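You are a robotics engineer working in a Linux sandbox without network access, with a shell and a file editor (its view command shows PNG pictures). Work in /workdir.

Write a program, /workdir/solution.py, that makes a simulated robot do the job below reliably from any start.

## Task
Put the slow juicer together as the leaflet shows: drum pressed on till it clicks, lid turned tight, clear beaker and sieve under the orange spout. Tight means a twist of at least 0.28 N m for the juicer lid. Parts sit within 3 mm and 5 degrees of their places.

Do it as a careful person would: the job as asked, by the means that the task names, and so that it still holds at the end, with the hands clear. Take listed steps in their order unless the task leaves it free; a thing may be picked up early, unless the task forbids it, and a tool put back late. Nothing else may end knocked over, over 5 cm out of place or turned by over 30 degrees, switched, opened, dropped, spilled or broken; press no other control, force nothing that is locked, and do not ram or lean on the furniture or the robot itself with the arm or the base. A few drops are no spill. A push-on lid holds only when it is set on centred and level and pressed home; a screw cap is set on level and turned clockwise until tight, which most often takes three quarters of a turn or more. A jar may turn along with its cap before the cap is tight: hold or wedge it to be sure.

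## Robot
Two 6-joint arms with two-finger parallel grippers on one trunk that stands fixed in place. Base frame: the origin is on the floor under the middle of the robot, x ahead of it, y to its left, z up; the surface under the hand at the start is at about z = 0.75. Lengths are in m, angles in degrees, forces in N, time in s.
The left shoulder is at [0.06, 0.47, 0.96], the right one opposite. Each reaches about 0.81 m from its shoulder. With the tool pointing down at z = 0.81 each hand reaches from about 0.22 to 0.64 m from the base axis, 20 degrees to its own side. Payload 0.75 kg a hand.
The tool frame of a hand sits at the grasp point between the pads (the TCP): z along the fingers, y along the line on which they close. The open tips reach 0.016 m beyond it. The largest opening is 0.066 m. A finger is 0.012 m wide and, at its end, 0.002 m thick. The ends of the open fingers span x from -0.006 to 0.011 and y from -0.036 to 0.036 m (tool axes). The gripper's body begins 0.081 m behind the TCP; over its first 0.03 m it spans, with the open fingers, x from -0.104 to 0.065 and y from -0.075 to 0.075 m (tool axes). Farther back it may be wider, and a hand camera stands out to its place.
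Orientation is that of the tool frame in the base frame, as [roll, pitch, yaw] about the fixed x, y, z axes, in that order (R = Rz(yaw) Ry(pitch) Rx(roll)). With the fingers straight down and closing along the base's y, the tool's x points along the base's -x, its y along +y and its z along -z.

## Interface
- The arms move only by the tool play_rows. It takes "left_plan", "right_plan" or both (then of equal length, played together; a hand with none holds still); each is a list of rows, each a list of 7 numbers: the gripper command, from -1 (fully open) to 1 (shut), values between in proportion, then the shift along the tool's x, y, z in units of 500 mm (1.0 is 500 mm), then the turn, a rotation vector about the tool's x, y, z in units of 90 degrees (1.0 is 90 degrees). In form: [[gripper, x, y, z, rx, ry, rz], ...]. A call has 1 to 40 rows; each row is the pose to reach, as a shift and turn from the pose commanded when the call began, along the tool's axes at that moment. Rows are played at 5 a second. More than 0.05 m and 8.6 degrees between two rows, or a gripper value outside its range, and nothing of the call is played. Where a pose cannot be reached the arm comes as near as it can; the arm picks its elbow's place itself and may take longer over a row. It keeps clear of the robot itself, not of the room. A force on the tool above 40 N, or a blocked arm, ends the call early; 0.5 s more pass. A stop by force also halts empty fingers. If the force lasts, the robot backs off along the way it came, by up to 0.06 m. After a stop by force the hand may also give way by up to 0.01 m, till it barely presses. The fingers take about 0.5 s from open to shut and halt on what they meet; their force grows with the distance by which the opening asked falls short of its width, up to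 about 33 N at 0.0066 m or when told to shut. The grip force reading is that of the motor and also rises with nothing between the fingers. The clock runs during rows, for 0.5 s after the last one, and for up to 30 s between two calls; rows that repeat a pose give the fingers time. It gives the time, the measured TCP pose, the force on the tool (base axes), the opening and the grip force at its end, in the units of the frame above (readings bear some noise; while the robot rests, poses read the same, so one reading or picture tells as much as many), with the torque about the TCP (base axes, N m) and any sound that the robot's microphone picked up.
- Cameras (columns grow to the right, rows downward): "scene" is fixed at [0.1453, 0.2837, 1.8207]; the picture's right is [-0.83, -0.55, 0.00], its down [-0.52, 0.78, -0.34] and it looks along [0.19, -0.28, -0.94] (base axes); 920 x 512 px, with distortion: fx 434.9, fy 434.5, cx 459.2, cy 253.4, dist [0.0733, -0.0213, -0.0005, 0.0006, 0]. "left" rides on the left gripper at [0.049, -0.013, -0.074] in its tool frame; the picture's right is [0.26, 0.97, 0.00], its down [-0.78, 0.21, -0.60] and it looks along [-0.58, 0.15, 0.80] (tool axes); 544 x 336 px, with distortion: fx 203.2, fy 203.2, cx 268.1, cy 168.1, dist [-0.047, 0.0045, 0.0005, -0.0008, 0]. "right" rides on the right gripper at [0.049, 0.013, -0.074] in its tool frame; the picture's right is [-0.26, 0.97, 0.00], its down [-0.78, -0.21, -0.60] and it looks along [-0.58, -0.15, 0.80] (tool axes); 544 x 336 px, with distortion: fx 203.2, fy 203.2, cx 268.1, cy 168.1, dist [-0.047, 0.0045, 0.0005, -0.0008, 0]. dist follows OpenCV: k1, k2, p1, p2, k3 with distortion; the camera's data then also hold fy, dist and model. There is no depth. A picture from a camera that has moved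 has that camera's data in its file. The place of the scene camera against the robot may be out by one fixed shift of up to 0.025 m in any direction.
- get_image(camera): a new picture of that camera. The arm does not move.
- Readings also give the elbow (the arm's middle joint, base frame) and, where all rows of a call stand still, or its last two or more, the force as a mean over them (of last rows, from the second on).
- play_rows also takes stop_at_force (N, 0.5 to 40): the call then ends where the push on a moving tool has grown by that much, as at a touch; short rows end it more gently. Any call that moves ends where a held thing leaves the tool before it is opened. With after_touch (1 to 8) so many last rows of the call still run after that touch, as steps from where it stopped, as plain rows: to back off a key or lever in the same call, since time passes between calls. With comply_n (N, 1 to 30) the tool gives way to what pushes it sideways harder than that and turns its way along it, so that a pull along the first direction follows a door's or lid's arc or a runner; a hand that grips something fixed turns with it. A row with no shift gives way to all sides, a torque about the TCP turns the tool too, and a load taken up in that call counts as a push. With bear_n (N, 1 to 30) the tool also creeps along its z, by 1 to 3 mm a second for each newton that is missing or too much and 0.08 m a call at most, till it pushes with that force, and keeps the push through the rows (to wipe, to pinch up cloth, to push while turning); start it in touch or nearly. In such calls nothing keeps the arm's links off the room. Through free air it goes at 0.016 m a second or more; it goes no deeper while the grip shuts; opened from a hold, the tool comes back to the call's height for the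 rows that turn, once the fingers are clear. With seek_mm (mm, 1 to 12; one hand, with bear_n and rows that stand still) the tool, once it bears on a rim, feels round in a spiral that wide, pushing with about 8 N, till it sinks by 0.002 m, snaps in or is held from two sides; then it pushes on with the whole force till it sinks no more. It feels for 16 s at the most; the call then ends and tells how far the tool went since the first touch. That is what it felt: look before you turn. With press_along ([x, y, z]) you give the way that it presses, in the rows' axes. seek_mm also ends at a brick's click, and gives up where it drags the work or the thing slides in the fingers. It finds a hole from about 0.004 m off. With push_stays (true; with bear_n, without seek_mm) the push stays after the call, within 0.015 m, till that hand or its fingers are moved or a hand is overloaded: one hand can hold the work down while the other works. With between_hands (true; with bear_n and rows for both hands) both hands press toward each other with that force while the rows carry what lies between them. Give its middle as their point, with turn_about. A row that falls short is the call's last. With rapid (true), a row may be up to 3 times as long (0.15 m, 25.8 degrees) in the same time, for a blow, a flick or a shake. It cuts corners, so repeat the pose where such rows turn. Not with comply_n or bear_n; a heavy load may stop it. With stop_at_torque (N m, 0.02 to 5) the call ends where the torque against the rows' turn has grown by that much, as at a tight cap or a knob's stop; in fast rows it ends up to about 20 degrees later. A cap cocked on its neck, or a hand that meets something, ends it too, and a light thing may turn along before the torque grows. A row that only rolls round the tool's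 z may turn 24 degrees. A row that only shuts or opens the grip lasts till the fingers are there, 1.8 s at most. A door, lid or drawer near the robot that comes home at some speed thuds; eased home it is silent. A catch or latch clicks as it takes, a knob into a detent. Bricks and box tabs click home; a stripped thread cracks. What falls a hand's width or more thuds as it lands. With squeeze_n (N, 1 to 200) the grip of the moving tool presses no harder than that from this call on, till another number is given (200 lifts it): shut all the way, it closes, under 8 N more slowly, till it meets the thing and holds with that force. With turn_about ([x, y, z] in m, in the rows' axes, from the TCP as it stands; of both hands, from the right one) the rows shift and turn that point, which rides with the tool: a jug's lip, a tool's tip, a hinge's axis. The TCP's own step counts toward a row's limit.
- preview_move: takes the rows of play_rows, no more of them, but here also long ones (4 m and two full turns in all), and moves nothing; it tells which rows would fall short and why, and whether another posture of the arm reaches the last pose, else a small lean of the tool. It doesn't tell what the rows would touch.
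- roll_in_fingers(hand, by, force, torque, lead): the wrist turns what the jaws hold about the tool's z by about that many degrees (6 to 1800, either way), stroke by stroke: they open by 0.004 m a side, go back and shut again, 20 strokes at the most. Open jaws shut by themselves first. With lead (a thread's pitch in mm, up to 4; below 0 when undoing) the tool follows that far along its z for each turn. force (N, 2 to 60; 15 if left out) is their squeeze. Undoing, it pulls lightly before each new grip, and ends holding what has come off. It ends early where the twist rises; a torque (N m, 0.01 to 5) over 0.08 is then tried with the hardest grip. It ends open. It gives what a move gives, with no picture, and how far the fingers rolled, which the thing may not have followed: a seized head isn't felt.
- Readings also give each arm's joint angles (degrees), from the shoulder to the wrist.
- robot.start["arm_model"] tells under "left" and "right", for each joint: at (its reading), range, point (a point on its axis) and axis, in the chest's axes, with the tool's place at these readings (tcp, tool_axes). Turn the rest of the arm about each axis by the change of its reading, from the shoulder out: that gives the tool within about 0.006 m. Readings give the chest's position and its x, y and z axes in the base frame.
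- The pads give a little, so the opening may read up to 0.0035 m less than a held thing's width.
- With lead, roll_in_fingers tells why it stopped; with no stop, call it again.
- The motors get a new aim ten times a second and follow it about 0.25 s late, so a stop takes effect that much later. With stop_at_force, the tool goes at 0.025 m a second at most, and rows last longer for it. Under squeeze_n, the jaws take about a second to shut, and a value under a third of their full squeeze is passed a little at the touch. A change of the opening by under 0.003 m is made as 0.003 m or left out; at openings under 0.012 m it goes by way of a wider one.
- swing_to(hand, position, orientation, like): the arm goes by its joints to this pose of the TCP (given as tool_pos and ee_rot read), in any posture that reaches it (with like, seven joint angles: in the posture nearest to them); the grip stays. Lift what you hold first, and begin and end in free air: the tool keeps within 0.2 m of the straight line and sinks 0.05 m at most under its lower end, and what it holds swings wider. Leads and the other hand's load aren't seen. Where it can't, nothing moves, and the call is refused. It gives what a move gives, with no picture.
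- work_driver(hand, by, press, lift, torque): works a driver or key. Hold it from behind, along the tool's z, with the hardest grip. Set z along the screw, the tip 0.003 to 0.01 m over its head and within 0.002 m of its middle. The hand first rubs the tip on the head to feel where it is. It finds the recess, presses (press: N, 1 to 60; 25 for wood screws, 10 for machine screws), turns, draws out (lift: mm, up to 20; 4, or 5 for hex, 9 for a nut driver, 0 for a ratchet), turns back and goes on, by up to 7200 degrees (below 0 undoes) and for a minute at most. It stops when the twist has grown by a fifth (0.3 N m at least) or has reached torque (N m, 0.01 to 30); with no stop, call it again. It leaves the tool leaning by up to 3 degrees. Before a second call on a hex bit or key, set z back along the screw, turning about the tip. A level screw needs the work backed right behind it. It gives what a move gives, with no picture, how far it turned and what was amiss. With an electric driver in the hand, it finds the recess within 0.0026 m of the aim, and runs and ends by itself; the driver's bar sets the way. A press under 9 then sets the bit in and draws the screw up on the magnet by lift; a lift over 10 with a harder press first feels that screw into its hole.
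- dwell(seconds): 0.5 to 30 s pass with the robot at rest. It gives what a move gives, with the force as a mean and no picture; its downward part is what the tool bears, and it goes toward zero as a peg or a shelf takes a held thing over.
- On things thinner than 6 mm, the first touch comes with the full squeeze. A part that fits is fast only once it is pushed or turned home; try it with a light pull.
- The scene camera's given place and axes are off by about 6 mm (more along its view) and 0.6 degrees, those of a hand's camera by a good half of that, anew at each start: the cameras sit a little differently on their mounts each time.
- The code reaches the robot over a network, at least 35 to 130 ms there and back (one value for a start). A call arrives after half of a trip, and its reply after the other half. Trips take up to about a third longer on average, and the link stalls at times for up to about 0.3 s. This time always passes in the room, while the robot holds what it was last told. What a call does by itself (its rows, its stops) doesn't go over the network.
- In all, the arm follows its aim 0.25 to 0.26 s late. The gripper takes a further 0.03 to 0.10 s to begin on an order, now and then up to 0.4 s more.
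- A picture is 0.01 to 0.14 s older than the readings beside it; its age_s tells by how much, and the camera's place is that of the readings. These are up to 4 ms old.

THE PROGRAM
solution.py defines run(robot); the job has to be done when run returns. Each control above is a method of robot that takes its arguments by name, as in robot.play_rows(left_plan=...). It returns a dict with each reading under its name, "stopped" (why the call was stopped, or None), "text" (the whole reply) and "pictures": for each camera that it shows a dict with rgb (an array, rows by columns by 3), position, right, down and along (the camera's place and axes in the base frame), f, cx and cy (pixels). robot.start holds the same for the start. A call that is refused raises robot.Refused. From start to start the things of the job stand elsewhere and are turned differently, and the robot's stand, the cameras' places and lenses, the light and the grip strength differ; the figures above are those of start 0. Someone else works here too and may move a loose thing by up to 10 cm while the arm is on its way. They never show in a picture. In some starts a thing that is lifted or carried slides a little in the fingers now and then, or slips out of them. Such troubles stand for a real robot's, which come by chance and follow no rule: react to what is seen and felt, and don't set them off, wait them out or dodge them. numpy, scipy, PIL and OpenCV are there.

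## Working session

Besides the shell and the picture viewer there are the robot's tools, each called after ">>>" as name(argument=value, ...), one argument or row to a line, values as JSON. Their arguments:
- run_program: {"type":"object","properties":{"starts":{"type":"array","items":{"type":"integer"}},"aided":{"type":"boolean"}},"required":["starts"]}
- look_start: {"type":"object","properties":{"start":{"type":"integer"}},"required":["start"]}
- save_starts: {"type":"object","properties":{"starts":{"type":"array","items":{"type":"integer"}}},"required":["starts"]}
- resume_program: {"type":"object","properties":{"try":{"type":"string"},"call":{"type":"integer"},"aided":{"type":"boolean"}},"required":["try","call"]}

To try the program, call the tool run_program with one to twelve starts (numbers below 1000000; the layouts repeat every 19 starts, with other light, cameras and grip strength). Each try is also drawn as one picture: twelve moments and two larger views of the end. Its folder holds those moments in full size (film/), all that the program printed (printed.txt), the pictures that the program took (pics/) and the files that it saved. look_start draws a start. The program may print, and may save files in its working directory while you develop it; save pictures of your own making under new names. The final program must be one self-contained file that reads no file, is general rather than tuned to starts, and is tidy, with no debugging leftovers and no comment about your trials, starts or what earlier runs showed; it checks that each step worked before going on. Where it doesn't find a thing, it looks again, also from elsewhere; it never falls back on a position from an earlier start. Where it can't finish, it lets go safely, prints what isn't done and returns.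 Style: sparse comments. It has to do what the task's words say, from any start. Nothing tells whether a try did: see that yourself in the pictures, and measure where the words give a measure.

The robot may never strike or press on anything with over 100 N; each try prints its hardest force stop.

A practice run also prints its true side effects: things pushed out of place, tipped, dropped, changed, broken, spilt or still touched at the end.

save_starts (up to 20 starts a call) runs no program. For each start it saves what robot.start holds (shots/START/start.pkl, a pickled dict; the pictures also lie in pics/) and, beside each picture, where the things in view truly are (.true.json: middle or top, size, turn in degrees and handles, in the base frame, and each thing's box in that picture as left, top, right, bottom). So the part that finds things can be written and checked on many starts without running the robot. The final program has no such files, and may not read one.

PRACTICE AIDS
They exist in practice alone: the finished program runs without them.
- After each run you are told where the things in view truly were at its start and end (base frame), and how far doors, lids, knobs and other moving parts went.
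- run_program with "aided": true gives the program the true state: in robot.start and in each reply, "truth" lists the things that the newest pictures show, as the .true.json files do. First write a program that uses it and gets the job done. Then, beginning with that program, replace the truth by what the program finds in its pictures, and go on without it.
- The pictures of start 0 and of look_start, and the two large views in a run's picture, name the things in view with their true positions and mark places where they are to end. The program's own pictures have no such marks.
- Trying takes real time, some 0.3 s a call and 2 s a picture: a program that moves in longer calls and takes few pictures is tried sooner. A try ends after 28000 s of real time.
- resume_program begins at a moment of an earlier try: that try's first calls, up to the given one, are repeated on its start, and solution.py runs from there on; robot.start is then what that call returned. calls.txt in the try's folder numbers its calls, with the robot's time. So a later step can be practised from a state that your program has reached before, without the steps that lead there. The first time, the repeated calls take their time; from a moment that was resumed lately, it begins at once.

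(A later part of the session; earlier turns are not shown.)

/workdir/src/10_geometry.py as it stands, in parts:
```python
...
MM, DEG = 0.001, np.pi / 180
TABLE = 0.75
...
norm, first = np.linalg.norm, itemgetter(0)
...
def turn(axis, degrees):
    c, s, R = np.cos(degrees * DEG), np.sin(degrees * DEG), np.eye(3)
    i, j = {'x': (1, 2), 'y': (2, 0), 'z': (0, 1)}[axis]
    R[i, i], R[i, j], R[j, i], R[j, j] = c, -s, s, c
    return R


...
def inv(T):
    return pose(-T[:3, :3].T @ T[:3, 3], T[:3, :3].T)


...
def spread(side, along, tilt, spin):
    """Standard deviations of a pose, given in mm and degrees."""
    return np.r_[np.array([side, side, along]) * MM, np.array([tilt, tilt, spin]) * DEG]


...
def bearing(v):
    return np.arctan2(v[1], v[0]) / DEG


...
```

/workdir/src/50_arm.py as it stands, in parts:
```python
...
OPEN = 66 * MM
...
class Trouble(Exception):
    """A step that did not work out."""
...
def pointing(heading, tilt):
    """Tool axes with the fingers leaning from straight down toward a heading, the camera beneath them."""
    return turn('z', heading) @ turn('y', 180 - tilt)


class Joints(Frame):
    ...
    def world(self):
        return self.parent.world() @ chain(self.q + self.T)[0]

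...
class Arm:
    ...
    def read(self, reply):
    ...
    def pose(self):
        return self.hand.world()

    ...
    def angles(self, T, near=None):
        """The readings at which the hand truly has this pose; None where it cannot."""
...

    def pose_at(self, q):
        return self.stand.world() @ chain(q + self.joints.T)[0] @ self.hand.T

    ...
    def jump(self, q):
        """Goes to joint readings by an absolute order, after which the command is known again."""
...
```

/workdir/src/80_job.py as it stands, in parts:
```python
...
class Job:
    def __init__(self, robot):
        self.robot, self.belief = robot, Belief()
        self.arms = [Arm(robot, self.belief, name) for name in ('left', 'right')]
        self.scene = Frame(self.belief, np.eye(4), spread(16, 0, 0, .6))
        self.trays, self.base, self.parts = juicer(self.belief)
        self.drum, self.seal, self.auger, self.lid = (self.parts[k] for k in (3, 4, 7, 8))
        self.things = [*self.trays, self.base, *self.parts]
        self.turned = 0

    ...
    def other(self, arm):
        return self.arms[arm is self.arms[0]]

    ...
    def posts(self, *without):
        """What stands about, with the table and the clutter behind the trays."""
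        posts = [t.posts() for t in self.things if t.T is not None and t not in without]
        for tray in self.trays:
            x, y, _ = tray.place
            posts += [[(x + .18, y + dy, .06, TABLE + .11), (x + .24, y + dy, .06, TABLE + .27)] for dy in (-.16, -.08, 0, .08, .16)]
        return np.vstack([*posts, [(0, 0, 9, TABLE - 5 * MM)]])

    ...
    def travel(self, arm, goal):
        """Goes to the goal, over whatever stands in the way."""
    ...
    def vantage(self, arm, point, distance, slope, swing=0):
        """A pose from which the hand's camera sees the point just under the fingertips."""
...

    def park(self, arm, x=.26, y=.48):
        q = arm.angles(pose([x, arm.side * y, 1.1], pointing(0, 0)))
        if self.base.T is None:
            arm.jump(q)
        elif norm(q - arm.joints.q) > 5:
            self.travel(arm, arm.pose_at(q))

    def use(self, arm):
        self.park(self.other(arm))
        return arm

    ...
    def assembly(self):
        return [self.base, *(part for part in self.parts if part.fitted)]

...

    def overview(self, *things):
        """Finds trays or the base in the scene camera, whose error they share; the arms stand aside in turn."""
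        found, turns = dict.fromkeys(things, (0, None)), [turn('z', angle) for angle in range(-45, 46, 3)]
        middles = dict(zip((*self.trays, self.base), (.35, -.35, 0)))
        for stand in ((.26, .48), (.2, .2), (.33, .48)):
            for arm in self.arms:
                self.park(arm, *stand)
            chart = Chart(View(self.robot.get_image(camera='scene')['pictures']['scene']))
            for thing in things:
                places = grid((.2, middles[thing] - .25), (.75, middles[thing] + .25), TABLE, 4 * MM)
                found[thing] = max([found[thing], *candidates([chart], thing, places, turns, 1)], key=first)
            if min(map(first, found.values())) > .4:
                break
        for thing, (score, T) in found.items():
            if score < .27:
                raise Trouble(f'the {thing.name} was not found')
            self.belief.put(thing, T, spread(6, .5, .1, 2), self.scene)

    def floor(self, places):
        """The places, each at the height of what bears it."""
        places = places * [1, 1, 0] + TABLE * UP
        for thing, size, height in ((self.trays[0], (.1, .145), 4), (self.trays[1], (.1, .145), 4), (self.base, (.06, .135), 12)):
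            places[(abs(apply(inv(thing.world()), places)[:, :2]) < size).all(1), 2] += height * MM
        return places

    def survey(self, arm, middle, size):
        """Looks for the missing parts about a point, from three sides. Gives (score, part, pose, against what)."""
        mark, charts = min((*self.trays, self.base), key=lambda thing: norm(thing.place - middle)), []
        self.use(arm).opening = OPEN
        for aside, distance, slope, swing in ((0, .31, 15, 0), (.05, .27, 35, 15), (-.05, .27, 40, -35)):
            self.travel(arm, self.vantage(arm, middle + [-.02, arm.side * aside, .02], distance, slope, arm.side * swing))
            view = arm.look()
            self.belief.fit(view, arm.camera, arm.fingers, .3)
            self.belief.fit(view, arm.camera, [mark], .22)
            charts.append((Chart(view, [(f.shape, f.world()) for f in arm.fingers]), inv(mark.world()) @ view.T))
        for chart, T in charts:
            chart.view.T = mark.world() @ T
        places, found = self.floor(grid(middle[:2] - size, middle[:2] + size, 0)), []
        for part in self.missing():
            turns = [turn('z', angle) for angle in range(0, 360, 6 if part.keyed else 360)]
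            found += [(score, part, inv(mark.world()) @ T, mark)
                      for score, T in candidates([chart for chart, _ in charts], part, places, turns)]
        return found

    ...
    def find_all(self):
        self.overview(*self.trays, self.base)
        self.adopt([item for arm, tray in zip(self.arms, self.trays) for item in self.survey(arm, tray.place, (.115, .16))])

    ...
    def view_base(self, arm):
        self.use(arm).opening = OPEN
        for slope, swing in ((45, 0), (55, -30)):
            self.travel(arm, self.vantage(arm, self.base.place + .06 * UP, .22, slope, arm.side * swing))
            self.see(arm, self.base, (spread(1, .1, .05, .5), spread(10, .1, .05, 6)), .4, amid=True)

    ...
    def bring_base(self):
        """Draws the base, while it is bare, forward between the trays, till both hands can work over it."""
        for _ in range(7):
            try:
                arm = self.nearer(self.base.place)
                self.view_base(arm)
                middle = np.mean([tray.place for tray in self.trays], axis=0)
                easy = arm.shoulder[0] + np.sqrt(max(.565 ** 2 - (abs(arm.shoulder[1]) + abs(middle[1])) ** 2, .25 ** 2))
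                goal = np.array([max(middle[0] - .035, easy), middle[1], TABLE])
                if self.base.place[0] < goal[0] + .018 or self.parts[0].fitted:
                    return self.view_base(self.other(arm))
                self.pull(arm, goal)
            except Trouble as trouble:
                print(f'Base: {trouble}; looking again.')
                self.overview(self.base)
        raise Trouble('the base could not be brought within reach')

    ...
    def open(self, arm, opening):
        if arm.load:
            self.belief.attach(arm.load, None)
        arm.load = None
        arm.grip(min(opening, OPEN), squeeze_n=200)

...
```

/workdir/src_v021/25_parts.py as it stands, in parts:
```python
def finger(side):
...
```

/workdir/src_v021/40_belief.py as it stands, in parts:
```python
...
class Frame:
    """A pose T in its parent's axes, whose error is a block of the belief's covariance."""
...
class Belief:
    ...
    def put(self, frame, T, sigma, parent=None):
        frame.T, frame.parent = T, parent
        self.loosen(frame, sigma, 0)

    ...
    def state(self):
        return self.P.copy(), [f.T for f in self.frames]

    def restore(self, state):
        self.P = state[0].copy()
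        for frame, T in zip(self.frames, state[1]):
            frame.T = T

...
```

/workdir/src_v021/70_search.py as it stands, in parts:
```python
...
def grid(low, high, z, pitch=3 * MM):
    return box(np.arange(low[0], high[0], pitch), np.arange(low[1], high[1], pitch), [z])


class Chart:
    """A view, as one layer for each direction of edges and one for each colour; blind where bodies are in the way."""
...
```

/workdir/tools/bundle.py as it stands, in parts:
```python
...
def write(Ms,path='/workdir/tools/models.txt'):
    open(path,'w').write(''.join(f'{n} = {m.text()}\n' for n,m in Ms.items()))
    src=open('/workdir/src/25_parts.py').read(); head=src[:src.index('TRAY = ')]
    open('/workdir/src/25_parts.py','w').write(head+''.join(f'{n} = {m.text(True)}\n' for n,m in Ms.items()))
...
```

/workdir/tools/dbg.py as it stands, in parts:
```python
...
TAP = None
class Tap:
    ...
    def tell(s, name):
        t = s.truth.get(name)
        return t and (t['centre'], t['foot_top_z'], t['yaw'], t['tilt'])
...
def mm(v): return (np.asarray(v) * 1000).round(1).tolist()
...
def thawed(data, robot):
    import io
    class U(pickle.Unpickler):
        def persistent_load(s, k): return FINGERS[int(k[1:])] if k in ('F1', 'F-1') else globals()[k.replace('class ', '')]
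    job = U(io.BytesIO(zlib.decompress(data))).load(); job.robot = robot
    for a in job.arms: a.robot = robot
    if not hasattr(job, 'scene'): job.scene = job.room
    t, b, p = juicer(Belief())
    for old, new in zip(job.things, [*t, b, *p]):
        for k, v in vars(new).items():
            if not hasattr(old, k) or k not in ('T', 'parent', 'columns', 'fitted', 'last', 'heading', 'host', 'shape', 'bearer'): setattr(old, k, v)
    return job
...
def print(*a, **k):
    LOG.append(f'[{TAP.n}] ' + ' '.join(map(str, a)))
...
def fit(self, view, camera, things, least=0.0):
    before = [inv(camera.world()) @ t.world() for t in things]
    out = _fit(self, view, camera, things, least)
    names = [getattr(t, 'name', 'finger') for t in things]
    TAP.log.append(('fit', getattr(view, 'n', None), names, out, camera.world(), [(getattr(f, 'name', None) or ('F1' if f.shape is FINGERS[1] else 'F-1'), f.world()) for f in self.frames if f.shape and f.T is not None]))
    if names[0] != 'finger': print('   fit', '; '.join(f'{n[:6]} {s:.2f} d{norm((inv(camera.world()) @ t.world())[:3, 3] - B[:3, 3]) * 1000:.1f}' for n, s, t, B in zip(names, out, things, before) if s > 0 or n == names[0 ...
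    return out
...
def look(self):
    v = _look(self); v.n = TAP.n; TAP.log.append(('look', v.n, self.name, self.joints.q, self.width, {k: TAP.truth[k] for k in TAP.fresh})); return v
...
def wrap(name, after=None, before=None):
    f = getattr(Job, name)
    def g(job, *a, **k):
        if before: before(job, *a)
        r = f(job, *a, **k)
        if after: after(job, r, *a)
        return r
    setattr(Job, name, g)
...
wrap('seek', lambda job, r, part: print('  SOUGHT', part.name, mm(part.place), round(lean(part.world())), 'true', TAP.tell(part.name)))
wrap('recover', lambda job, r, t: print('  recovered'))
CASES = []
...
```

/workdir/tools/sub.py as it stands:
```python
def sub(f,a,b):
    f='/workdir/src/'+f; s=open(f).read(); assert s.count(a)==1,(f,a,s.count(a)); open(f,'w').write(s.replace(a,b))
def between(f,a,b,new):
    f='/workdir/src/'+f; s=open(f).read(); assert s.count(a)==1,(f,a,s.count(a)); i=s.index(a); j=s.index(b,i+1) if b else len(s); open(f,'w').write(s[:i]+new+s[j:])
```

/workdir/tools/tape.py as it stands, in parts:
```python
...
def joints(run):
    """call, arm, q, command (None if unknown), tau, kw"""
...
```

View /workdir/view/m.png

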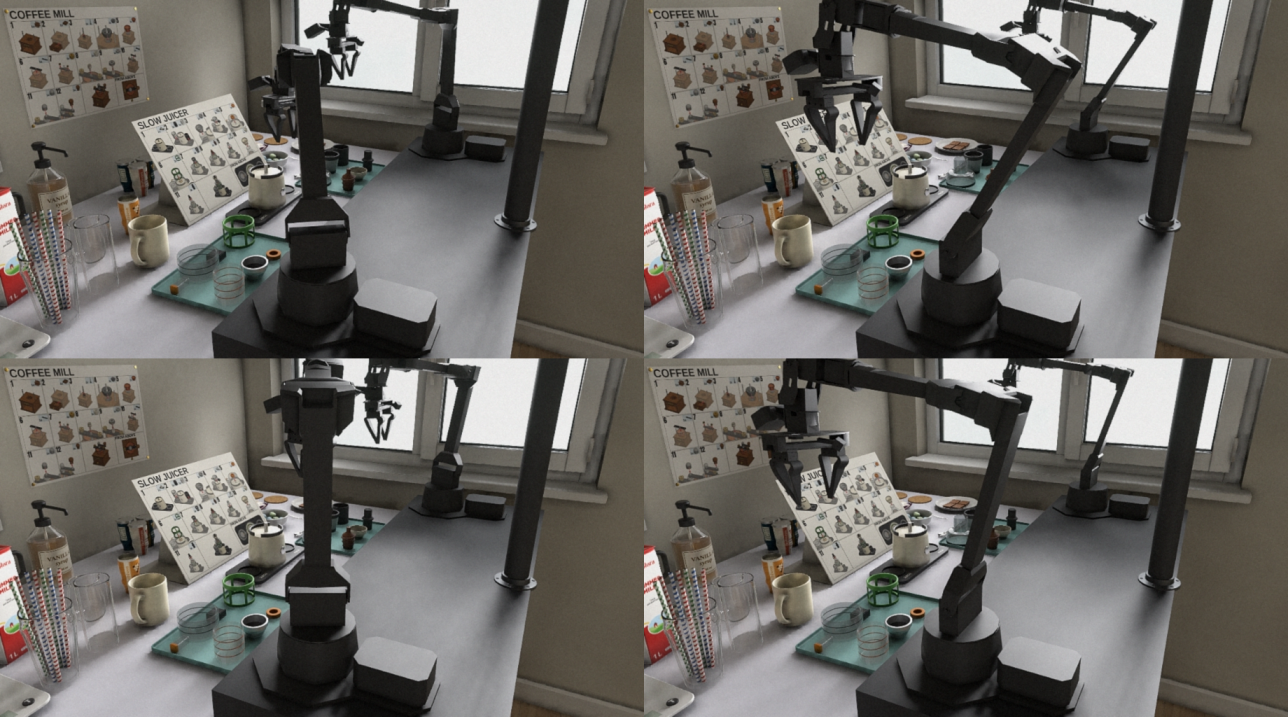

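```bash
cd /workdir; cp -r src src_v037; cd tools; cat > /tmp/e.py <<'EOF'
from sub import *
J='80_job.py'
between(J,"    def overview(self, *things):","    def floor(self, places):",'''    def chart(self, arm):
        view = arm.look()
        self.belief.fit(view, arm.camera, arm.fingers, .3)
        return Chart(view, [(finger.shape, finger.world()) for finger in arm.fingers])

    def locate(self, thing):
        """Finds a tray or the base on its stretch of the table, looking from one place after the other."""
        y = dict(zip((*self.trays, self.base), (.33, -.33, 0)))[thing]
        places, turns = grid((.2, y - .25), (.75, y + .25), TABLE, 4 * MM), [turn('z', a) for a in range(-45, 46, 3)]
        things, slope = (self.assembly(), 45) if thing is self.base else ([thing], 15)
        for x, aside, steeper in ((.45, -.01, 0), (.52, .07, 10), (.37, -.08, 5), (.45, .01, 15)):
            point = np.array([x, y + aside, TABLE])
            arm = min(self.arms, key=lambda arm: (bool(arm.load), norm(arm.shoulder - point)))
            self.use(arm).opening = OPEN
            self.travel(arm, self.vantage(arm, point, .45, slope + steeper))
            chart, before = self.chart(arm), self.belief.state()
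            for _, T in candidates([chart], thing, places, turns, 3):
                self.belief.put(thing, T, spread(25, .5, .1, 5))
                if self.belief.fit(chart.view, arm.camera, things, .4)[0] > .4:
                    return
                self.belief.restore(before)
        raise Trouble(f'the {thing.name} was not found')

''')
sub(J,"""        self.scene = Frame(self.belief, np.eye(4), spread(16, 0, 0, .6))
""","")
sub(J,"""            view = arm.look()
            self.belief.fit(view, arm.camera, arm.fingers, .3)
            self.belief.fit(view, arm.camera, [mark], .22)
            charts.append((Chart(view, [(f.shape, f.world()) for f in arm.fingers]), inv(mark.world()) @ view.T))
""","""            chart = self.chart(arm)
            self.belief.fit(chart.view, arm.camera, [mark], .22)
            charts.append((chart, inv(mark.world()) @ chart.view.T))
""")
sub(J,"        self.overview(*self.trays, self.base)\n","""        for arm in self.arms:
            arm.jump(arm.rest())
        for thing in (*self.trays, self.base):
            self.locate(thing)
""")
between(J,"    def park(self, arm, x=.26","    def use(self, arm):",'''    def park(self, arm):
        if norm(arm.rest() - arm.joints.q) > 5:
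            self.travel(arm, arm.pose_at(arm.rest()))

''')
sub(J,"""        for tray in self.trays:
            x, y, _ = tray.place
""","""        for x, y, _ in (tray.place for tray in self.trays if tray.T is not None):
""")
s=open('/workdir/src/'+J).read().replace("self.overview(self.base)","self.locate(self.base)"); open('/workdir/src/'+J,'w').write(s)
sub('50_arm.py',"    def pose_at(self, q):","""    def rest(self):
        return self.angles(pose([.26, self.side * .48, 1.1], pointing(0, 0)))

    def pose_at(self, q):""")
s=open('dbg.py').read()
s=s.replace("    if not hasattr(job, 'scene'): job.scene = job.room\n","")
s=s.replace("wrap('recover',","wrap('locate', lambda job, r, t: print('  LOCATED', t.name, mm(t.place), round(bearing(t.world()[:3, 0]), 1), TAP.tell(t.name)))\nwrap('recover',")
open('dbg.py','w').write(s)
EOF
PYTHONPATH=. python3 /tmp/e.py; cat > x11.py <<'EOF'

_cand = candidates
def candidates(charts, thing, *a):
    r = _cand(charts, thing, *a)
    if not isinstance(thing, Part): print('   cands', thing.name, [(float(round(s, 2)), mm(T[:2, 3]), round(bearing(T[:3, 0]))) for s, T in r])
    return r
def bring_base(job):
    for a in job.arms: job.view_base(a)
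    raise Trouble('end of test')
Job.bring_base = bring_base
Job.withdraw = lambda job: None
EOF
cd ..; python3 tools/build.py dbg x11
```

```text
1661 lines
```

>>> run_program(
  starts=[65,45,49,54],
  aided=true,
)

```text
start 65: the program ran to its end; ended at 85 s after 33 calls; force stops 0; side effects: none; picture: runs/038_start65/film.png
truly, at the start (base frame, m): slow juicer base middle [0.45, 0.005, 0.813], turned -90.0 degrees; green wiper cage middle [0.393, 0.227, 0.781], turned -88.0 degrees; clear juice beaker middle [0.274, 0.429, 0.786], turned -88.0 degrees; froth sieve middle [0.277, 0.335, 0.769], turned -88.0 degrees; orange seal middle [0.28, 0.253, 0.759], turned -88.0 degrees; cone strainer middle [0.401, -0.316, 0.786], turned -90.0 degrees; black pulp beaker middle [0.401, -0.41, 0.786], turned -90.0 degrees; brown auger middle [0.283, -0.2, 0.788], turned -90.0 degrees; cream feed cone middle [0.289, -0.292, 0.771], turned -90.0 degrees; black pusher middle [0.289, -0.386, 0.79], turned -90.0 degrees; juicing drum middle [0.388, 0.384, 0.779], turned -88.0 degrees; juicer lid middle [0.395, -0.206, 0.796], turned -90.0 degrees; juicer leaflet middle [0.655, 0.005, 0.883], turned -90.0 degrees; left juicer tray middle [0.336, 0.327, 0.756], turned -88.0 degrees; right juicer tray middle [0.345, -0.3, 0.756], turned -90.0 degrees; mug middle [0.52, 0.395, 0.797], turned 110.0 degrees
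truly, at the end (base frame, m): slow juicer base middle [0.45, 0.005, 0.813], turned -90.0 degrees; green wiper cage middle [0.393, 0.227, 0.781], turned -88.0 degrees; clear juice beaker middle [0.274, 0.429, 0.786], turned -88.0 degrees; froth sieve middle [0.277, 0.335, 0.769], turned -88.0 degrees; orange seal middle [0.28, 0.253, 0.759], turned -88.0 degrees; cone strainer middle [0.401, -0.316, 0.786], turned -90.0 degrees; black pulp beaker middle [0.401, -0.41, 0.786], turned -90.0 degrees; brown auger middle [0.283, -0.2, 0.788], turned -90.0 degrees; juicing drum middle [0.388, 0.384, 0.779], turned -88.0 degrees; juicer lid middle [0.395, -0.206, 0.796], turned -90.0 degrees; juicer leaflet middle [0.655, 0.005, 0.883], turned -90.0 degrees; right juicer tray middle [0.345, -0.3, 0.756], turned -90.0 degrees; small bowl middle [0.6, -0.27, 0.773], turned -90.0 degrees; bar spoon middle [0.475, -0.36, 0.754], turned 88.0 degrees; green ice cream ball middle [0.599, -0.295, 0.767], turned -50.0 degrees; blue ice cream ball middle [0.621, -0.282, 0.767], turned -10.0 degrees
truly, parts that move: window handle turns from 0 (shut) to 90 (open) degrees: 0 at the start, 0 to 0 on the way, 0 at the end
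[33] Stopped: end of test. Not fitted: clear beaker, black beaker, sieve, drum, seal, cage, strainer, auger, lid, feed cone, pusher.

start 45: the program ran to its end; ended at 85 s after 33 calls; force stops 0; side effects: none; picture: runs/038_start45/film.png
truly, at the start (base frame, m): slow juicer base middle [0.547, -0.097, 0.813], turned -90.0 degrees; green wiper cage middle [0.479, 0.129, 0.781], turned -94.0 degrees; clear juice beaker middle [0.381, 0.342, 0.786], turned -94.0 degrees; froth sieve middle [0.374, 0.248, 0.769], turned -94.0 degrees; orange seal middle [0.369, 0.167, 0.759], turned -94.0 degrees; cone strainer middle [0.492, -0.423, 0.786], turned -91.0 degrees; black pulp beaker middle [0.49, -0.517, 0.786], turned -91.0 degrees; brown auger middle [0.376, -0.305, 0.788], turned -91.0 degrees; cream feed cone middle [0.38, -0.397, 0.771], turned -91.0 degrees; black pusher middle [0.379, -0.491, 0.79], turned -91.0 degrees; juicing drum middle [0.489, 0.286, 0.779], turned -94.0 degrees; juicer lid middle [0.488, -0.313, 0.796], turned -91.0 degrees; right juicer tray middle [0.436, -0.406, 0.756], turned -91.0 degrees; left juicer tray middle [0.432, 0.235, 0.756], turned -94.0 degrees; bar spoon middle [0.575, -0.46, 0.754], turned 88.0 degrees; blue ice cream ball middle [0.663, -0.37, 0.779], turned -10.0 degrees
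truly, at the end (base frame, m): slow juicer base middle [0.547, -0.097, 0.813], turned -90.0 degrees; green wiper cage middle [0.479, 0.129, 0.781], turned -94.0 degrees; clear juice beaker middle [0.381, 0.342, 0.786], turned -94.0 degrees; froth sieve middle [0.374, 0.248, 0.769], turned -94.0 degrees; orange seal middle [0.369, 0.167, 0.759], turned -94.0 degrees; black pulp beaker middle [0.49, -0.517, 0.786], turned -91.0 degrees; brown auger middle [0.376, -0.305, 0.788], turned -91.0 degrees; cream feed cone middle [0.38, -0.397, 0.771], turned -91.0 degrees; black pusher middle [0.379, -0.491, 0.79], turned -91.0 degrees; juicing drum middle [0.489, 0.286, 0.779], turned -94.0 degrees; juicer lid middle [0.488, -0.313, 0.796], turned -91.0 degrees; juicer leaflet middle [0.755, -0.095, 0.883], turned -90.0 degrees; green ice cream ball middle [0.681, -0.338, 0.779], turned -50.0 degrees; blue ice cream ball middle [0.663, -0.37, 0.779], turned -10.0 degrees; blue ice cream ball middle [0.68, -0.358, 0.767], turned 110.0 degrees; right juicer tray middle [0.436, -0.406, 0.756], turned -91.0 degrees
[33] Stopped: end of test. Not fitted: clear beaker, black beaker, sieve, drum, seal, cage, strainer, auger, lid, feed cone, pusher.

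start 49: the program ran to its end; ended at 82 s after 33 calls; force stops 0; side effects: none; picture: runs/038_start49/film.png
truly, at the start (base frame, m): slow juicer base middle [0.602, 0.056, 0.813], turned -92.0 degrees; green wiper cage middle [0.531, 0.266, 0.781], turned -92.0 degrees; clear juice beaker middle [0.427, 0.476, 0.786], turned -92.0 degrees; froth sieve middle [0.423, 0.382, 0.769], turned -92.0 degrees; orange seal middle [0.42, 0.3, 0.759], turned -92.0 degrees; cone strainer middle [0.539, -0.267, 0.786], turned -87.0 degrees; black pulp beaker middle [0.544, -0.361, 0.786], turned -87.0 degrees; brown auger middle [0.416, -0.157, 0.788], turned -87.0 degrees; cream feed cone middle [0.426, -0.248, 0.771], turned -87.0 degrees; black pusher middle [0.431, -0.342, 0.79], turned -87.0 degrees; juicing drum middle [0.537, 0.423, 0.779], turned -92.0 degrees; juicer lid middle [0.528, -0.157, 0.796], turned -87.0 degrees; right juicer tray middle [0.482, -0.254, 0.756], turned -87.0 degrees
truly, at the end (base frame, m): slow juicer base middle [0.602, 0.056, 0.813], turned -92.0 degrees; green wiper cage middle [0.531, 0.266, 0.781], turned -92.0 degrees; clear juice beaker middle [0.427, 0.476, 0.786], turned -92.0 degrees; froth sieve middle [0.423, 0.382, 0.769], turned -92.0 degrees; orange seal middle [0.42, 0.3, 0.759], turned -92.0 degrees; cone strainer middle [0.539, -0.267, 0.786], turned -87.0 degrees; black pulp beaker middle [0.544, -0.361, 0.786], turned -87.0 degrees; brown auger middle [0.416, -0.157, 0.788], turned -87.0 degrees; cream feed cone middle [0.426, -0.248, 0.771], turned -87.0 degrees; black pusher middle [0.431, -0.342, 0.79], turned -87.0 degrees; juicing drum middle [0.537, 0.423, 0.779], turned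 -92.0 degrees; juicer lid middle [0.528, -0.157, 0.796], turned -87.0 degrees; juicer leaflet middle [0.805, 0.055, 0.883], turned -90.0 degrees; green ice cream ball middle [0.731, -0.188, 0.779], turned -50.0 degrees; blue ice cream ball middle [0.713, -0.22, 0.779], turned -10.0 degrees; right juicer tray middle [0.482, -0.254, 0.756], turned -87.0 degrees
[33] Stopped: end of test. Not fitted: clear beaker, black beaker, sieve, drum, seal, cage, strainer, auger, lid, feed cone, pusher.

start 54: the program ran to its end; ended at 86 s after 33 calls; force stops 0; side effects: none; picture: runs/038_start54/film.png
truly, at the start (base frame, m): slow juicer base middle [0.464, -0.046, 0.813], turned -93.0 degrees; green wiper cage middle [0.382, 0.158, 0.781], turned -92.0 degrees; clear juice beaker middle [0.276, 0.367, 0.786], turned -92.0 degrees; froth sieve middle [0.273, 0.273, 0.769], turned -92.0 degrees; orange seal middle [0.27, 0.191, 0.759], turned -92.0 degrees; cone strainer middle [0.389, -0.407, 0.786], turned -89.0 degrees; black pulp beaker middle [0.391, -0.501, 0.786], turned -89.0 degrees; brown auger middle [0.268, -0.294, 0.788], turned -89.0 degrees; cream feed cone middle [0.276, -0.385, 0.771], turned -89.0 degrees; black pusher middle [0.278, -0.479, 0.79], turned -89.0 degrees; juicing drum middle [0.386, 0.315, 0.779], turned -92.0 degrees; juicer lid middle [0.38, -0.297, 0.796], turned -89.0 degrees; juicer leaflet middle [0.655, -0.045, 0.883], turned -90.0 degrees; left juicer tray middle [0.331, 0.261, 0.756], turned -92.0 degrees; right juicer tray middle [0.332, -0.392, 0.756], turned -89.0 degrees; bar spoon middle [0.475, -0.41, 0.754], turned 88.0 degrees
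truly, at the end (base frame, m): slow juicer base middle [0.464, -0.046, 0.813], turned -93.0 degrees; green wiper cage middle [0.382, 0.158, 0.781], turned -92.0 degrees; clear juice beaker middle [0.276, 0.367, 0.786], turned -92.0 degrees; froth sieve middle [0.273, 0.273, 0.769], turned -92.0 degrees; orange seal middle [0.27, 0.191, 0.759], turned -92.0 degrees; cone strainer middle [0.389, -0.407, 0.786], turned -89.0 degrees; black pulp beaker middle [0.391, -0.501, 0.786], turned -89.0 degrees; brown auger middle [0.268, -0.294, 0.788], turned -89.0 degrees; cream feed cone middle [0.276, -0.385, 0.771], turned -89.0 degrees; black pusher middle [0.278, -0.479, 0.79], turned -89.0 degrees; juicing drum middle [0.386, 0.315, 0.779], turned -92.0 degrees; juicer lid middle [0.38, -0.297, 0.796], turned -89.0 degrees; juicer leaflet middle [0.655, -0.045, 0.883], turned -90.0 degrees; green ice cream ball middle [0.6, -0.295, 0.767], turned 70.0 degrees; green ice cream ball middle [0.618, -0.288, 0.779], turned -90.0 degrees; small bowl middle [0.6, -0.32, 0.773], turned -90.0 degrees
[33] Stopped: end of test. Not fitted: clear beaker, black beaker, sieve, drum, seal, cage, strainer, auger, lid, feed cone, pusher.
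```

```bash
cd /workdir; ls runs | tail -8; for d in runs/038_start*; do echo "== $d"; grep -E "cands|LOCATED|fit|survey|base at" $d/log.txt | cut -c1-220 | head -24; done
```

```text
037_start64
037_start65
037_start66
037_start67
038_start45
038_start49
038_start54
038_start65
== runs/038_start45
[4]    cands left tray [(0.54, [448.0, 256.0], -3), (0.34, [448.0, 224.0], -3), (0.32, [448.0, 288.0], -3)]
[4]    fit left t 0.77 d10.6
[4]   LOCATED left tray [446.1, 236.1, 750.0] -2.0 ([0.432, 0.235, 0.756], [0.75, 0.762], -94.0, 0)
[7]    cands right tray [(0.44, [436.0, -400.0], 0), (0.25, [364.0, -396.0], 0), (0.24, [436.0, -308.0], 0)]
[7]    fit right  0.58 d5.6
[7]   LOCATED right tray [442.8, -407.2, 750.0] -0.4 ([0.436, -0.406, 0.756], [0.75, 0.762], -91.0, 0)
[9]    cands base [(0.47, [556.0, -94.0], 3), (0.24, [740.0, -166.0], 0), (0.22, [624.0, -122.0], -45)]
[9]    fit base 0.82 d7.3
[9]   LOCATED base [545.6, -97.6, 750.1] -0.4 ([0.547, -0.097, 0.813], [0.75, 0.876], -90.0, 0)
[12]    fit left t 0.64 d7.6
[14]    fit left t 0.73 d3.2
[16]    fit left t 0.72 d2.6
[19]    fit right  0.58 d2.0
[21]    fit right  0.46 d2.8
[23]    fit right  0.38 d0.7
[23]   survey: missing [] clear 0.48 0.33 0.23; black 0.54 0.30 0.21; sieve 0.61 0.26 0.17; drum 0.51 0.20 0.19; seal 0.62 0.21 0.13; cage 0.58 0.13 0.09; strai 0.58 0.22 0.21; auger 0.39 0.08; lid 0.53 0.27 0.20; feed  
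[26]    fit base 0.82 d11.2
[26]    fit base 0.82 d11.3
[28]    fit base 0.79 d1.8
[28]    fit base 0.79 d1.8
[28]   base at [ 0.543 -0.097  0.75 ] -0.1 ([0.547, -0.097, 0.813], [0.75, 0.876], -90.0, 0)
[31]    fit base 0.84 d4.2
[31]    fit base 0.83 d4.1
[33]    fit base 0.90 d1.0
== runs/038_start49
[4]    cands left tray [(0.5, [492.0, 392.0], -3), (0.37, [460.0, 400.0], 0), (0.28, [492.0, 420.0], -3)]
[4]    fit left t 0.70 d3.4
[4]   LOCATED left tray [480.9, 368.1, 750.0] -1.8 ([0.481, 0.37, 0.756], [0.75, 0.762], -92.0, 0)
[7]    cands right tray [(0.42, [488.0, -268.0], 3), (0.34, [460.0, -264.0], 0), (0.28, [484.0, -240.0], 3)]
[7]    fit right  0.63 d7.5
[7]   LOCATED right tray [476.0, -252.5, 750.0] 2.5 ([0.482, -0.254, 0.756], [0.75, 0.762], -87.0, 0)
[9]    cands base [(0.66, [600.0, 54.0], 0), (0.33, [620.0, 70.0], 6), (0.33, [576.0, 42.0], 12)]
[9]    fit base 0.90 d0.4
[9]   LOCATED base [599.4, 55.8, 750.0] -1.9 ([0.602, 0.056, 0.813], [0.75, 0.876], -92.0, 0)
[12]    fit left t 0.63 d2.4
[14]    fit left t 0.64 d2.8
[16]    fit left t 0.71 d1.0
[19]    fit right  0.51 d3.9
[21]    fit right  0.55 d3.8
[23]    fit right  0.33 d0.7
[23]   survey: missing [] clear 0.45 0.31 0.27; black 0.66 0.31 0.26; sieve 0.62 0.28 0.20; drum 0.46 0.18 0.16; seal 0.65; cage 0.58 0.13 0.09; strai 0.58 0.26 0.24; auger 0.44 0.07; lid 0.59 0.30 0.20; feed  0.76 0.06;
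[26]    fit base 0.83 d5.0
[26]    fit base 0.83 d5.0
[28]    fit base 0.83 d1.3
[28]    fit base 0.83 d1.3
[28]   base at [0.603 0.055 0.75 ] -2.2 ([0.602, 0.056, 0.813], [0.75, 0.876], -92.0, 0)
[31]    fit base 0.86 d3.0
[31]    fit base 0.86 d3.0
[33]    fit base 0.88 d0.6
== runs/038_start54
[4]    cands left tray [(0.49, [328.0, 276.0], -3), (0.31, [288.0, 288.0], -3), (0.29, [252.0, 288.0], -3)]
[4]    fit left t 0.75 d5.9
[4]   LOCATED left tray [334.2, 266.5, 750.0] -2.2 ([0.331, 0.261, 0.756], [0.75, 0.762], -92.0, 0)
[7]    cands right tray [(0.28, [320.0, -396.0], 0), (0.27, [252.0, -400.0], -3), (0.23, [284.0, -380.0], -21)]
[7]    fit right  0.54 d6.9
[7]   LOCATED right tray [315.5, -385.9, 750.0] -0.6 ([0.332, -0.392, 0.756], [0.75, 0.762], -89.0, 0)
[9]    cands base [(0.56, [452.0, -54.0], -6), (0.26, [504.0, -74.0], -39), (0.25, [592.0, -82.0], -3)]
[9]    fit base 0.88 d8.5
[9]   LOCATED base [464.3, -49.5, 750.0] -3.8 ([0.464, -0.046, 0.813], [0.75, 0.876], -93.0, 0)
[12]    fit left t 0.68 d3.3
[14]    fit left t 0.74 d0.9
[16]    fit left t 0.70 d0.8
[19]    fit right  0.52 d3.3
[21]    fit right  0.50 d2.1
[23]    fit right  0.35 d1.6
[23]   survey: missing [] clear 0.43 0.32 0.23; black 0.61 0.30 0.22; sieve 0.55 0.28 0.20; drum 0.53 0.19 0.17; seal 0.62 0.16; cage 0.61 0.13 0.06; strai 0.59 0.23 0.22; auger 0.47 0.08 0.08; lid 0.53 0.27 0.22; feed  
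[26]    fit base 0.84 d5.1
[26]    fit base 0.84 d5.1
[28]    fit base 0.83 d0.5
[28]    fit base 0.83 d0.5
[28]   base at [ 0.465 -0.048  0.75 ] -3.0 ([0.464, -0.046, 0.813], [0.75, 0.876], -93.0, 0)
[31]    fit base 0.85 d1.0
[31]    fit base 0.85 d1.1
[33]    fit base 0.88 d0.2
== runs/038_start65
[4]    cands left tray [(0.51, [328.0, 284.0], 6), (0.34, [240.0, 284.0], 9), (0.32, [292.0, 280.0], 9)]
[4]    fit left t 0.68 d5.0
[4]   LOCATED left tray [324.5, 310.6, 750.0] 7.0 ([0.336, 0.327, 0.756], [0.75, 0.762], -88.0, 0)
[7]    cands right tray [(0.42, [356.0, -320.0], 0), (0.33, [288.0, -312.0], 0), (0.27, [332.0, -312.0], -3)]
[7]    fit right  0.62 d11.9
[7]   LOCATED right tray [335.1, -308.7, 750.0] -0.8 ([0.345, -0.3, 0.756], [0.75, 0.762], -90.0, 0)
[9]    cands base [(0.57, [444.0, -6.0], 0), (0.28, [508.0, -166.0], 42), (0.26, [608.0, -26.0], 3)]
[9]    fit base 0.88 d2.5
[9]   LOCATED base [443.7, 0.3, 750.1] -1.7 ([0.45, 0.005, 0.813], [0.75, 0.876], -90.0, 0)
[12]    fit left t 0.62 d15.3
[14]    fit left t 0.66 d1.7
[16]    fit left t 0.68 d0.7
[19]    fit right  0.49 d4.9
[21]    fit right  0.56 d2.1
[23]    fit right  0.34 d0.5
[23]   survey: missing [] clear 0.45 0.27 0.27; black 0.61 0.27 0.21; sieve 0.65 0.29 0.25; drum 0.50 0.18 0.16; seal 0.66; cage 0.57 0.13 0.06; strai 0.60 0.27 0.24; auger 0.45 0.09 0.08; lid 0.58 0.26 0.19; feed  0.74;
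[26]    fit base 0.83 d18.2
[26]    fit base 0.83 d18.2
[28]    fit base 0.76 d3.1
[28]    fit base 0.75 d3.1
[28]   base at [0.446 0.007 0.75 ] -0.0 ([0.45, 0.005, 0.813], [0.75, 0.876], -90.0, 0)
[31]    fit base 0.87 d1.9
[31]    fit base 0.87 d1.7
[33]    fit base 0.89 d0.6
```

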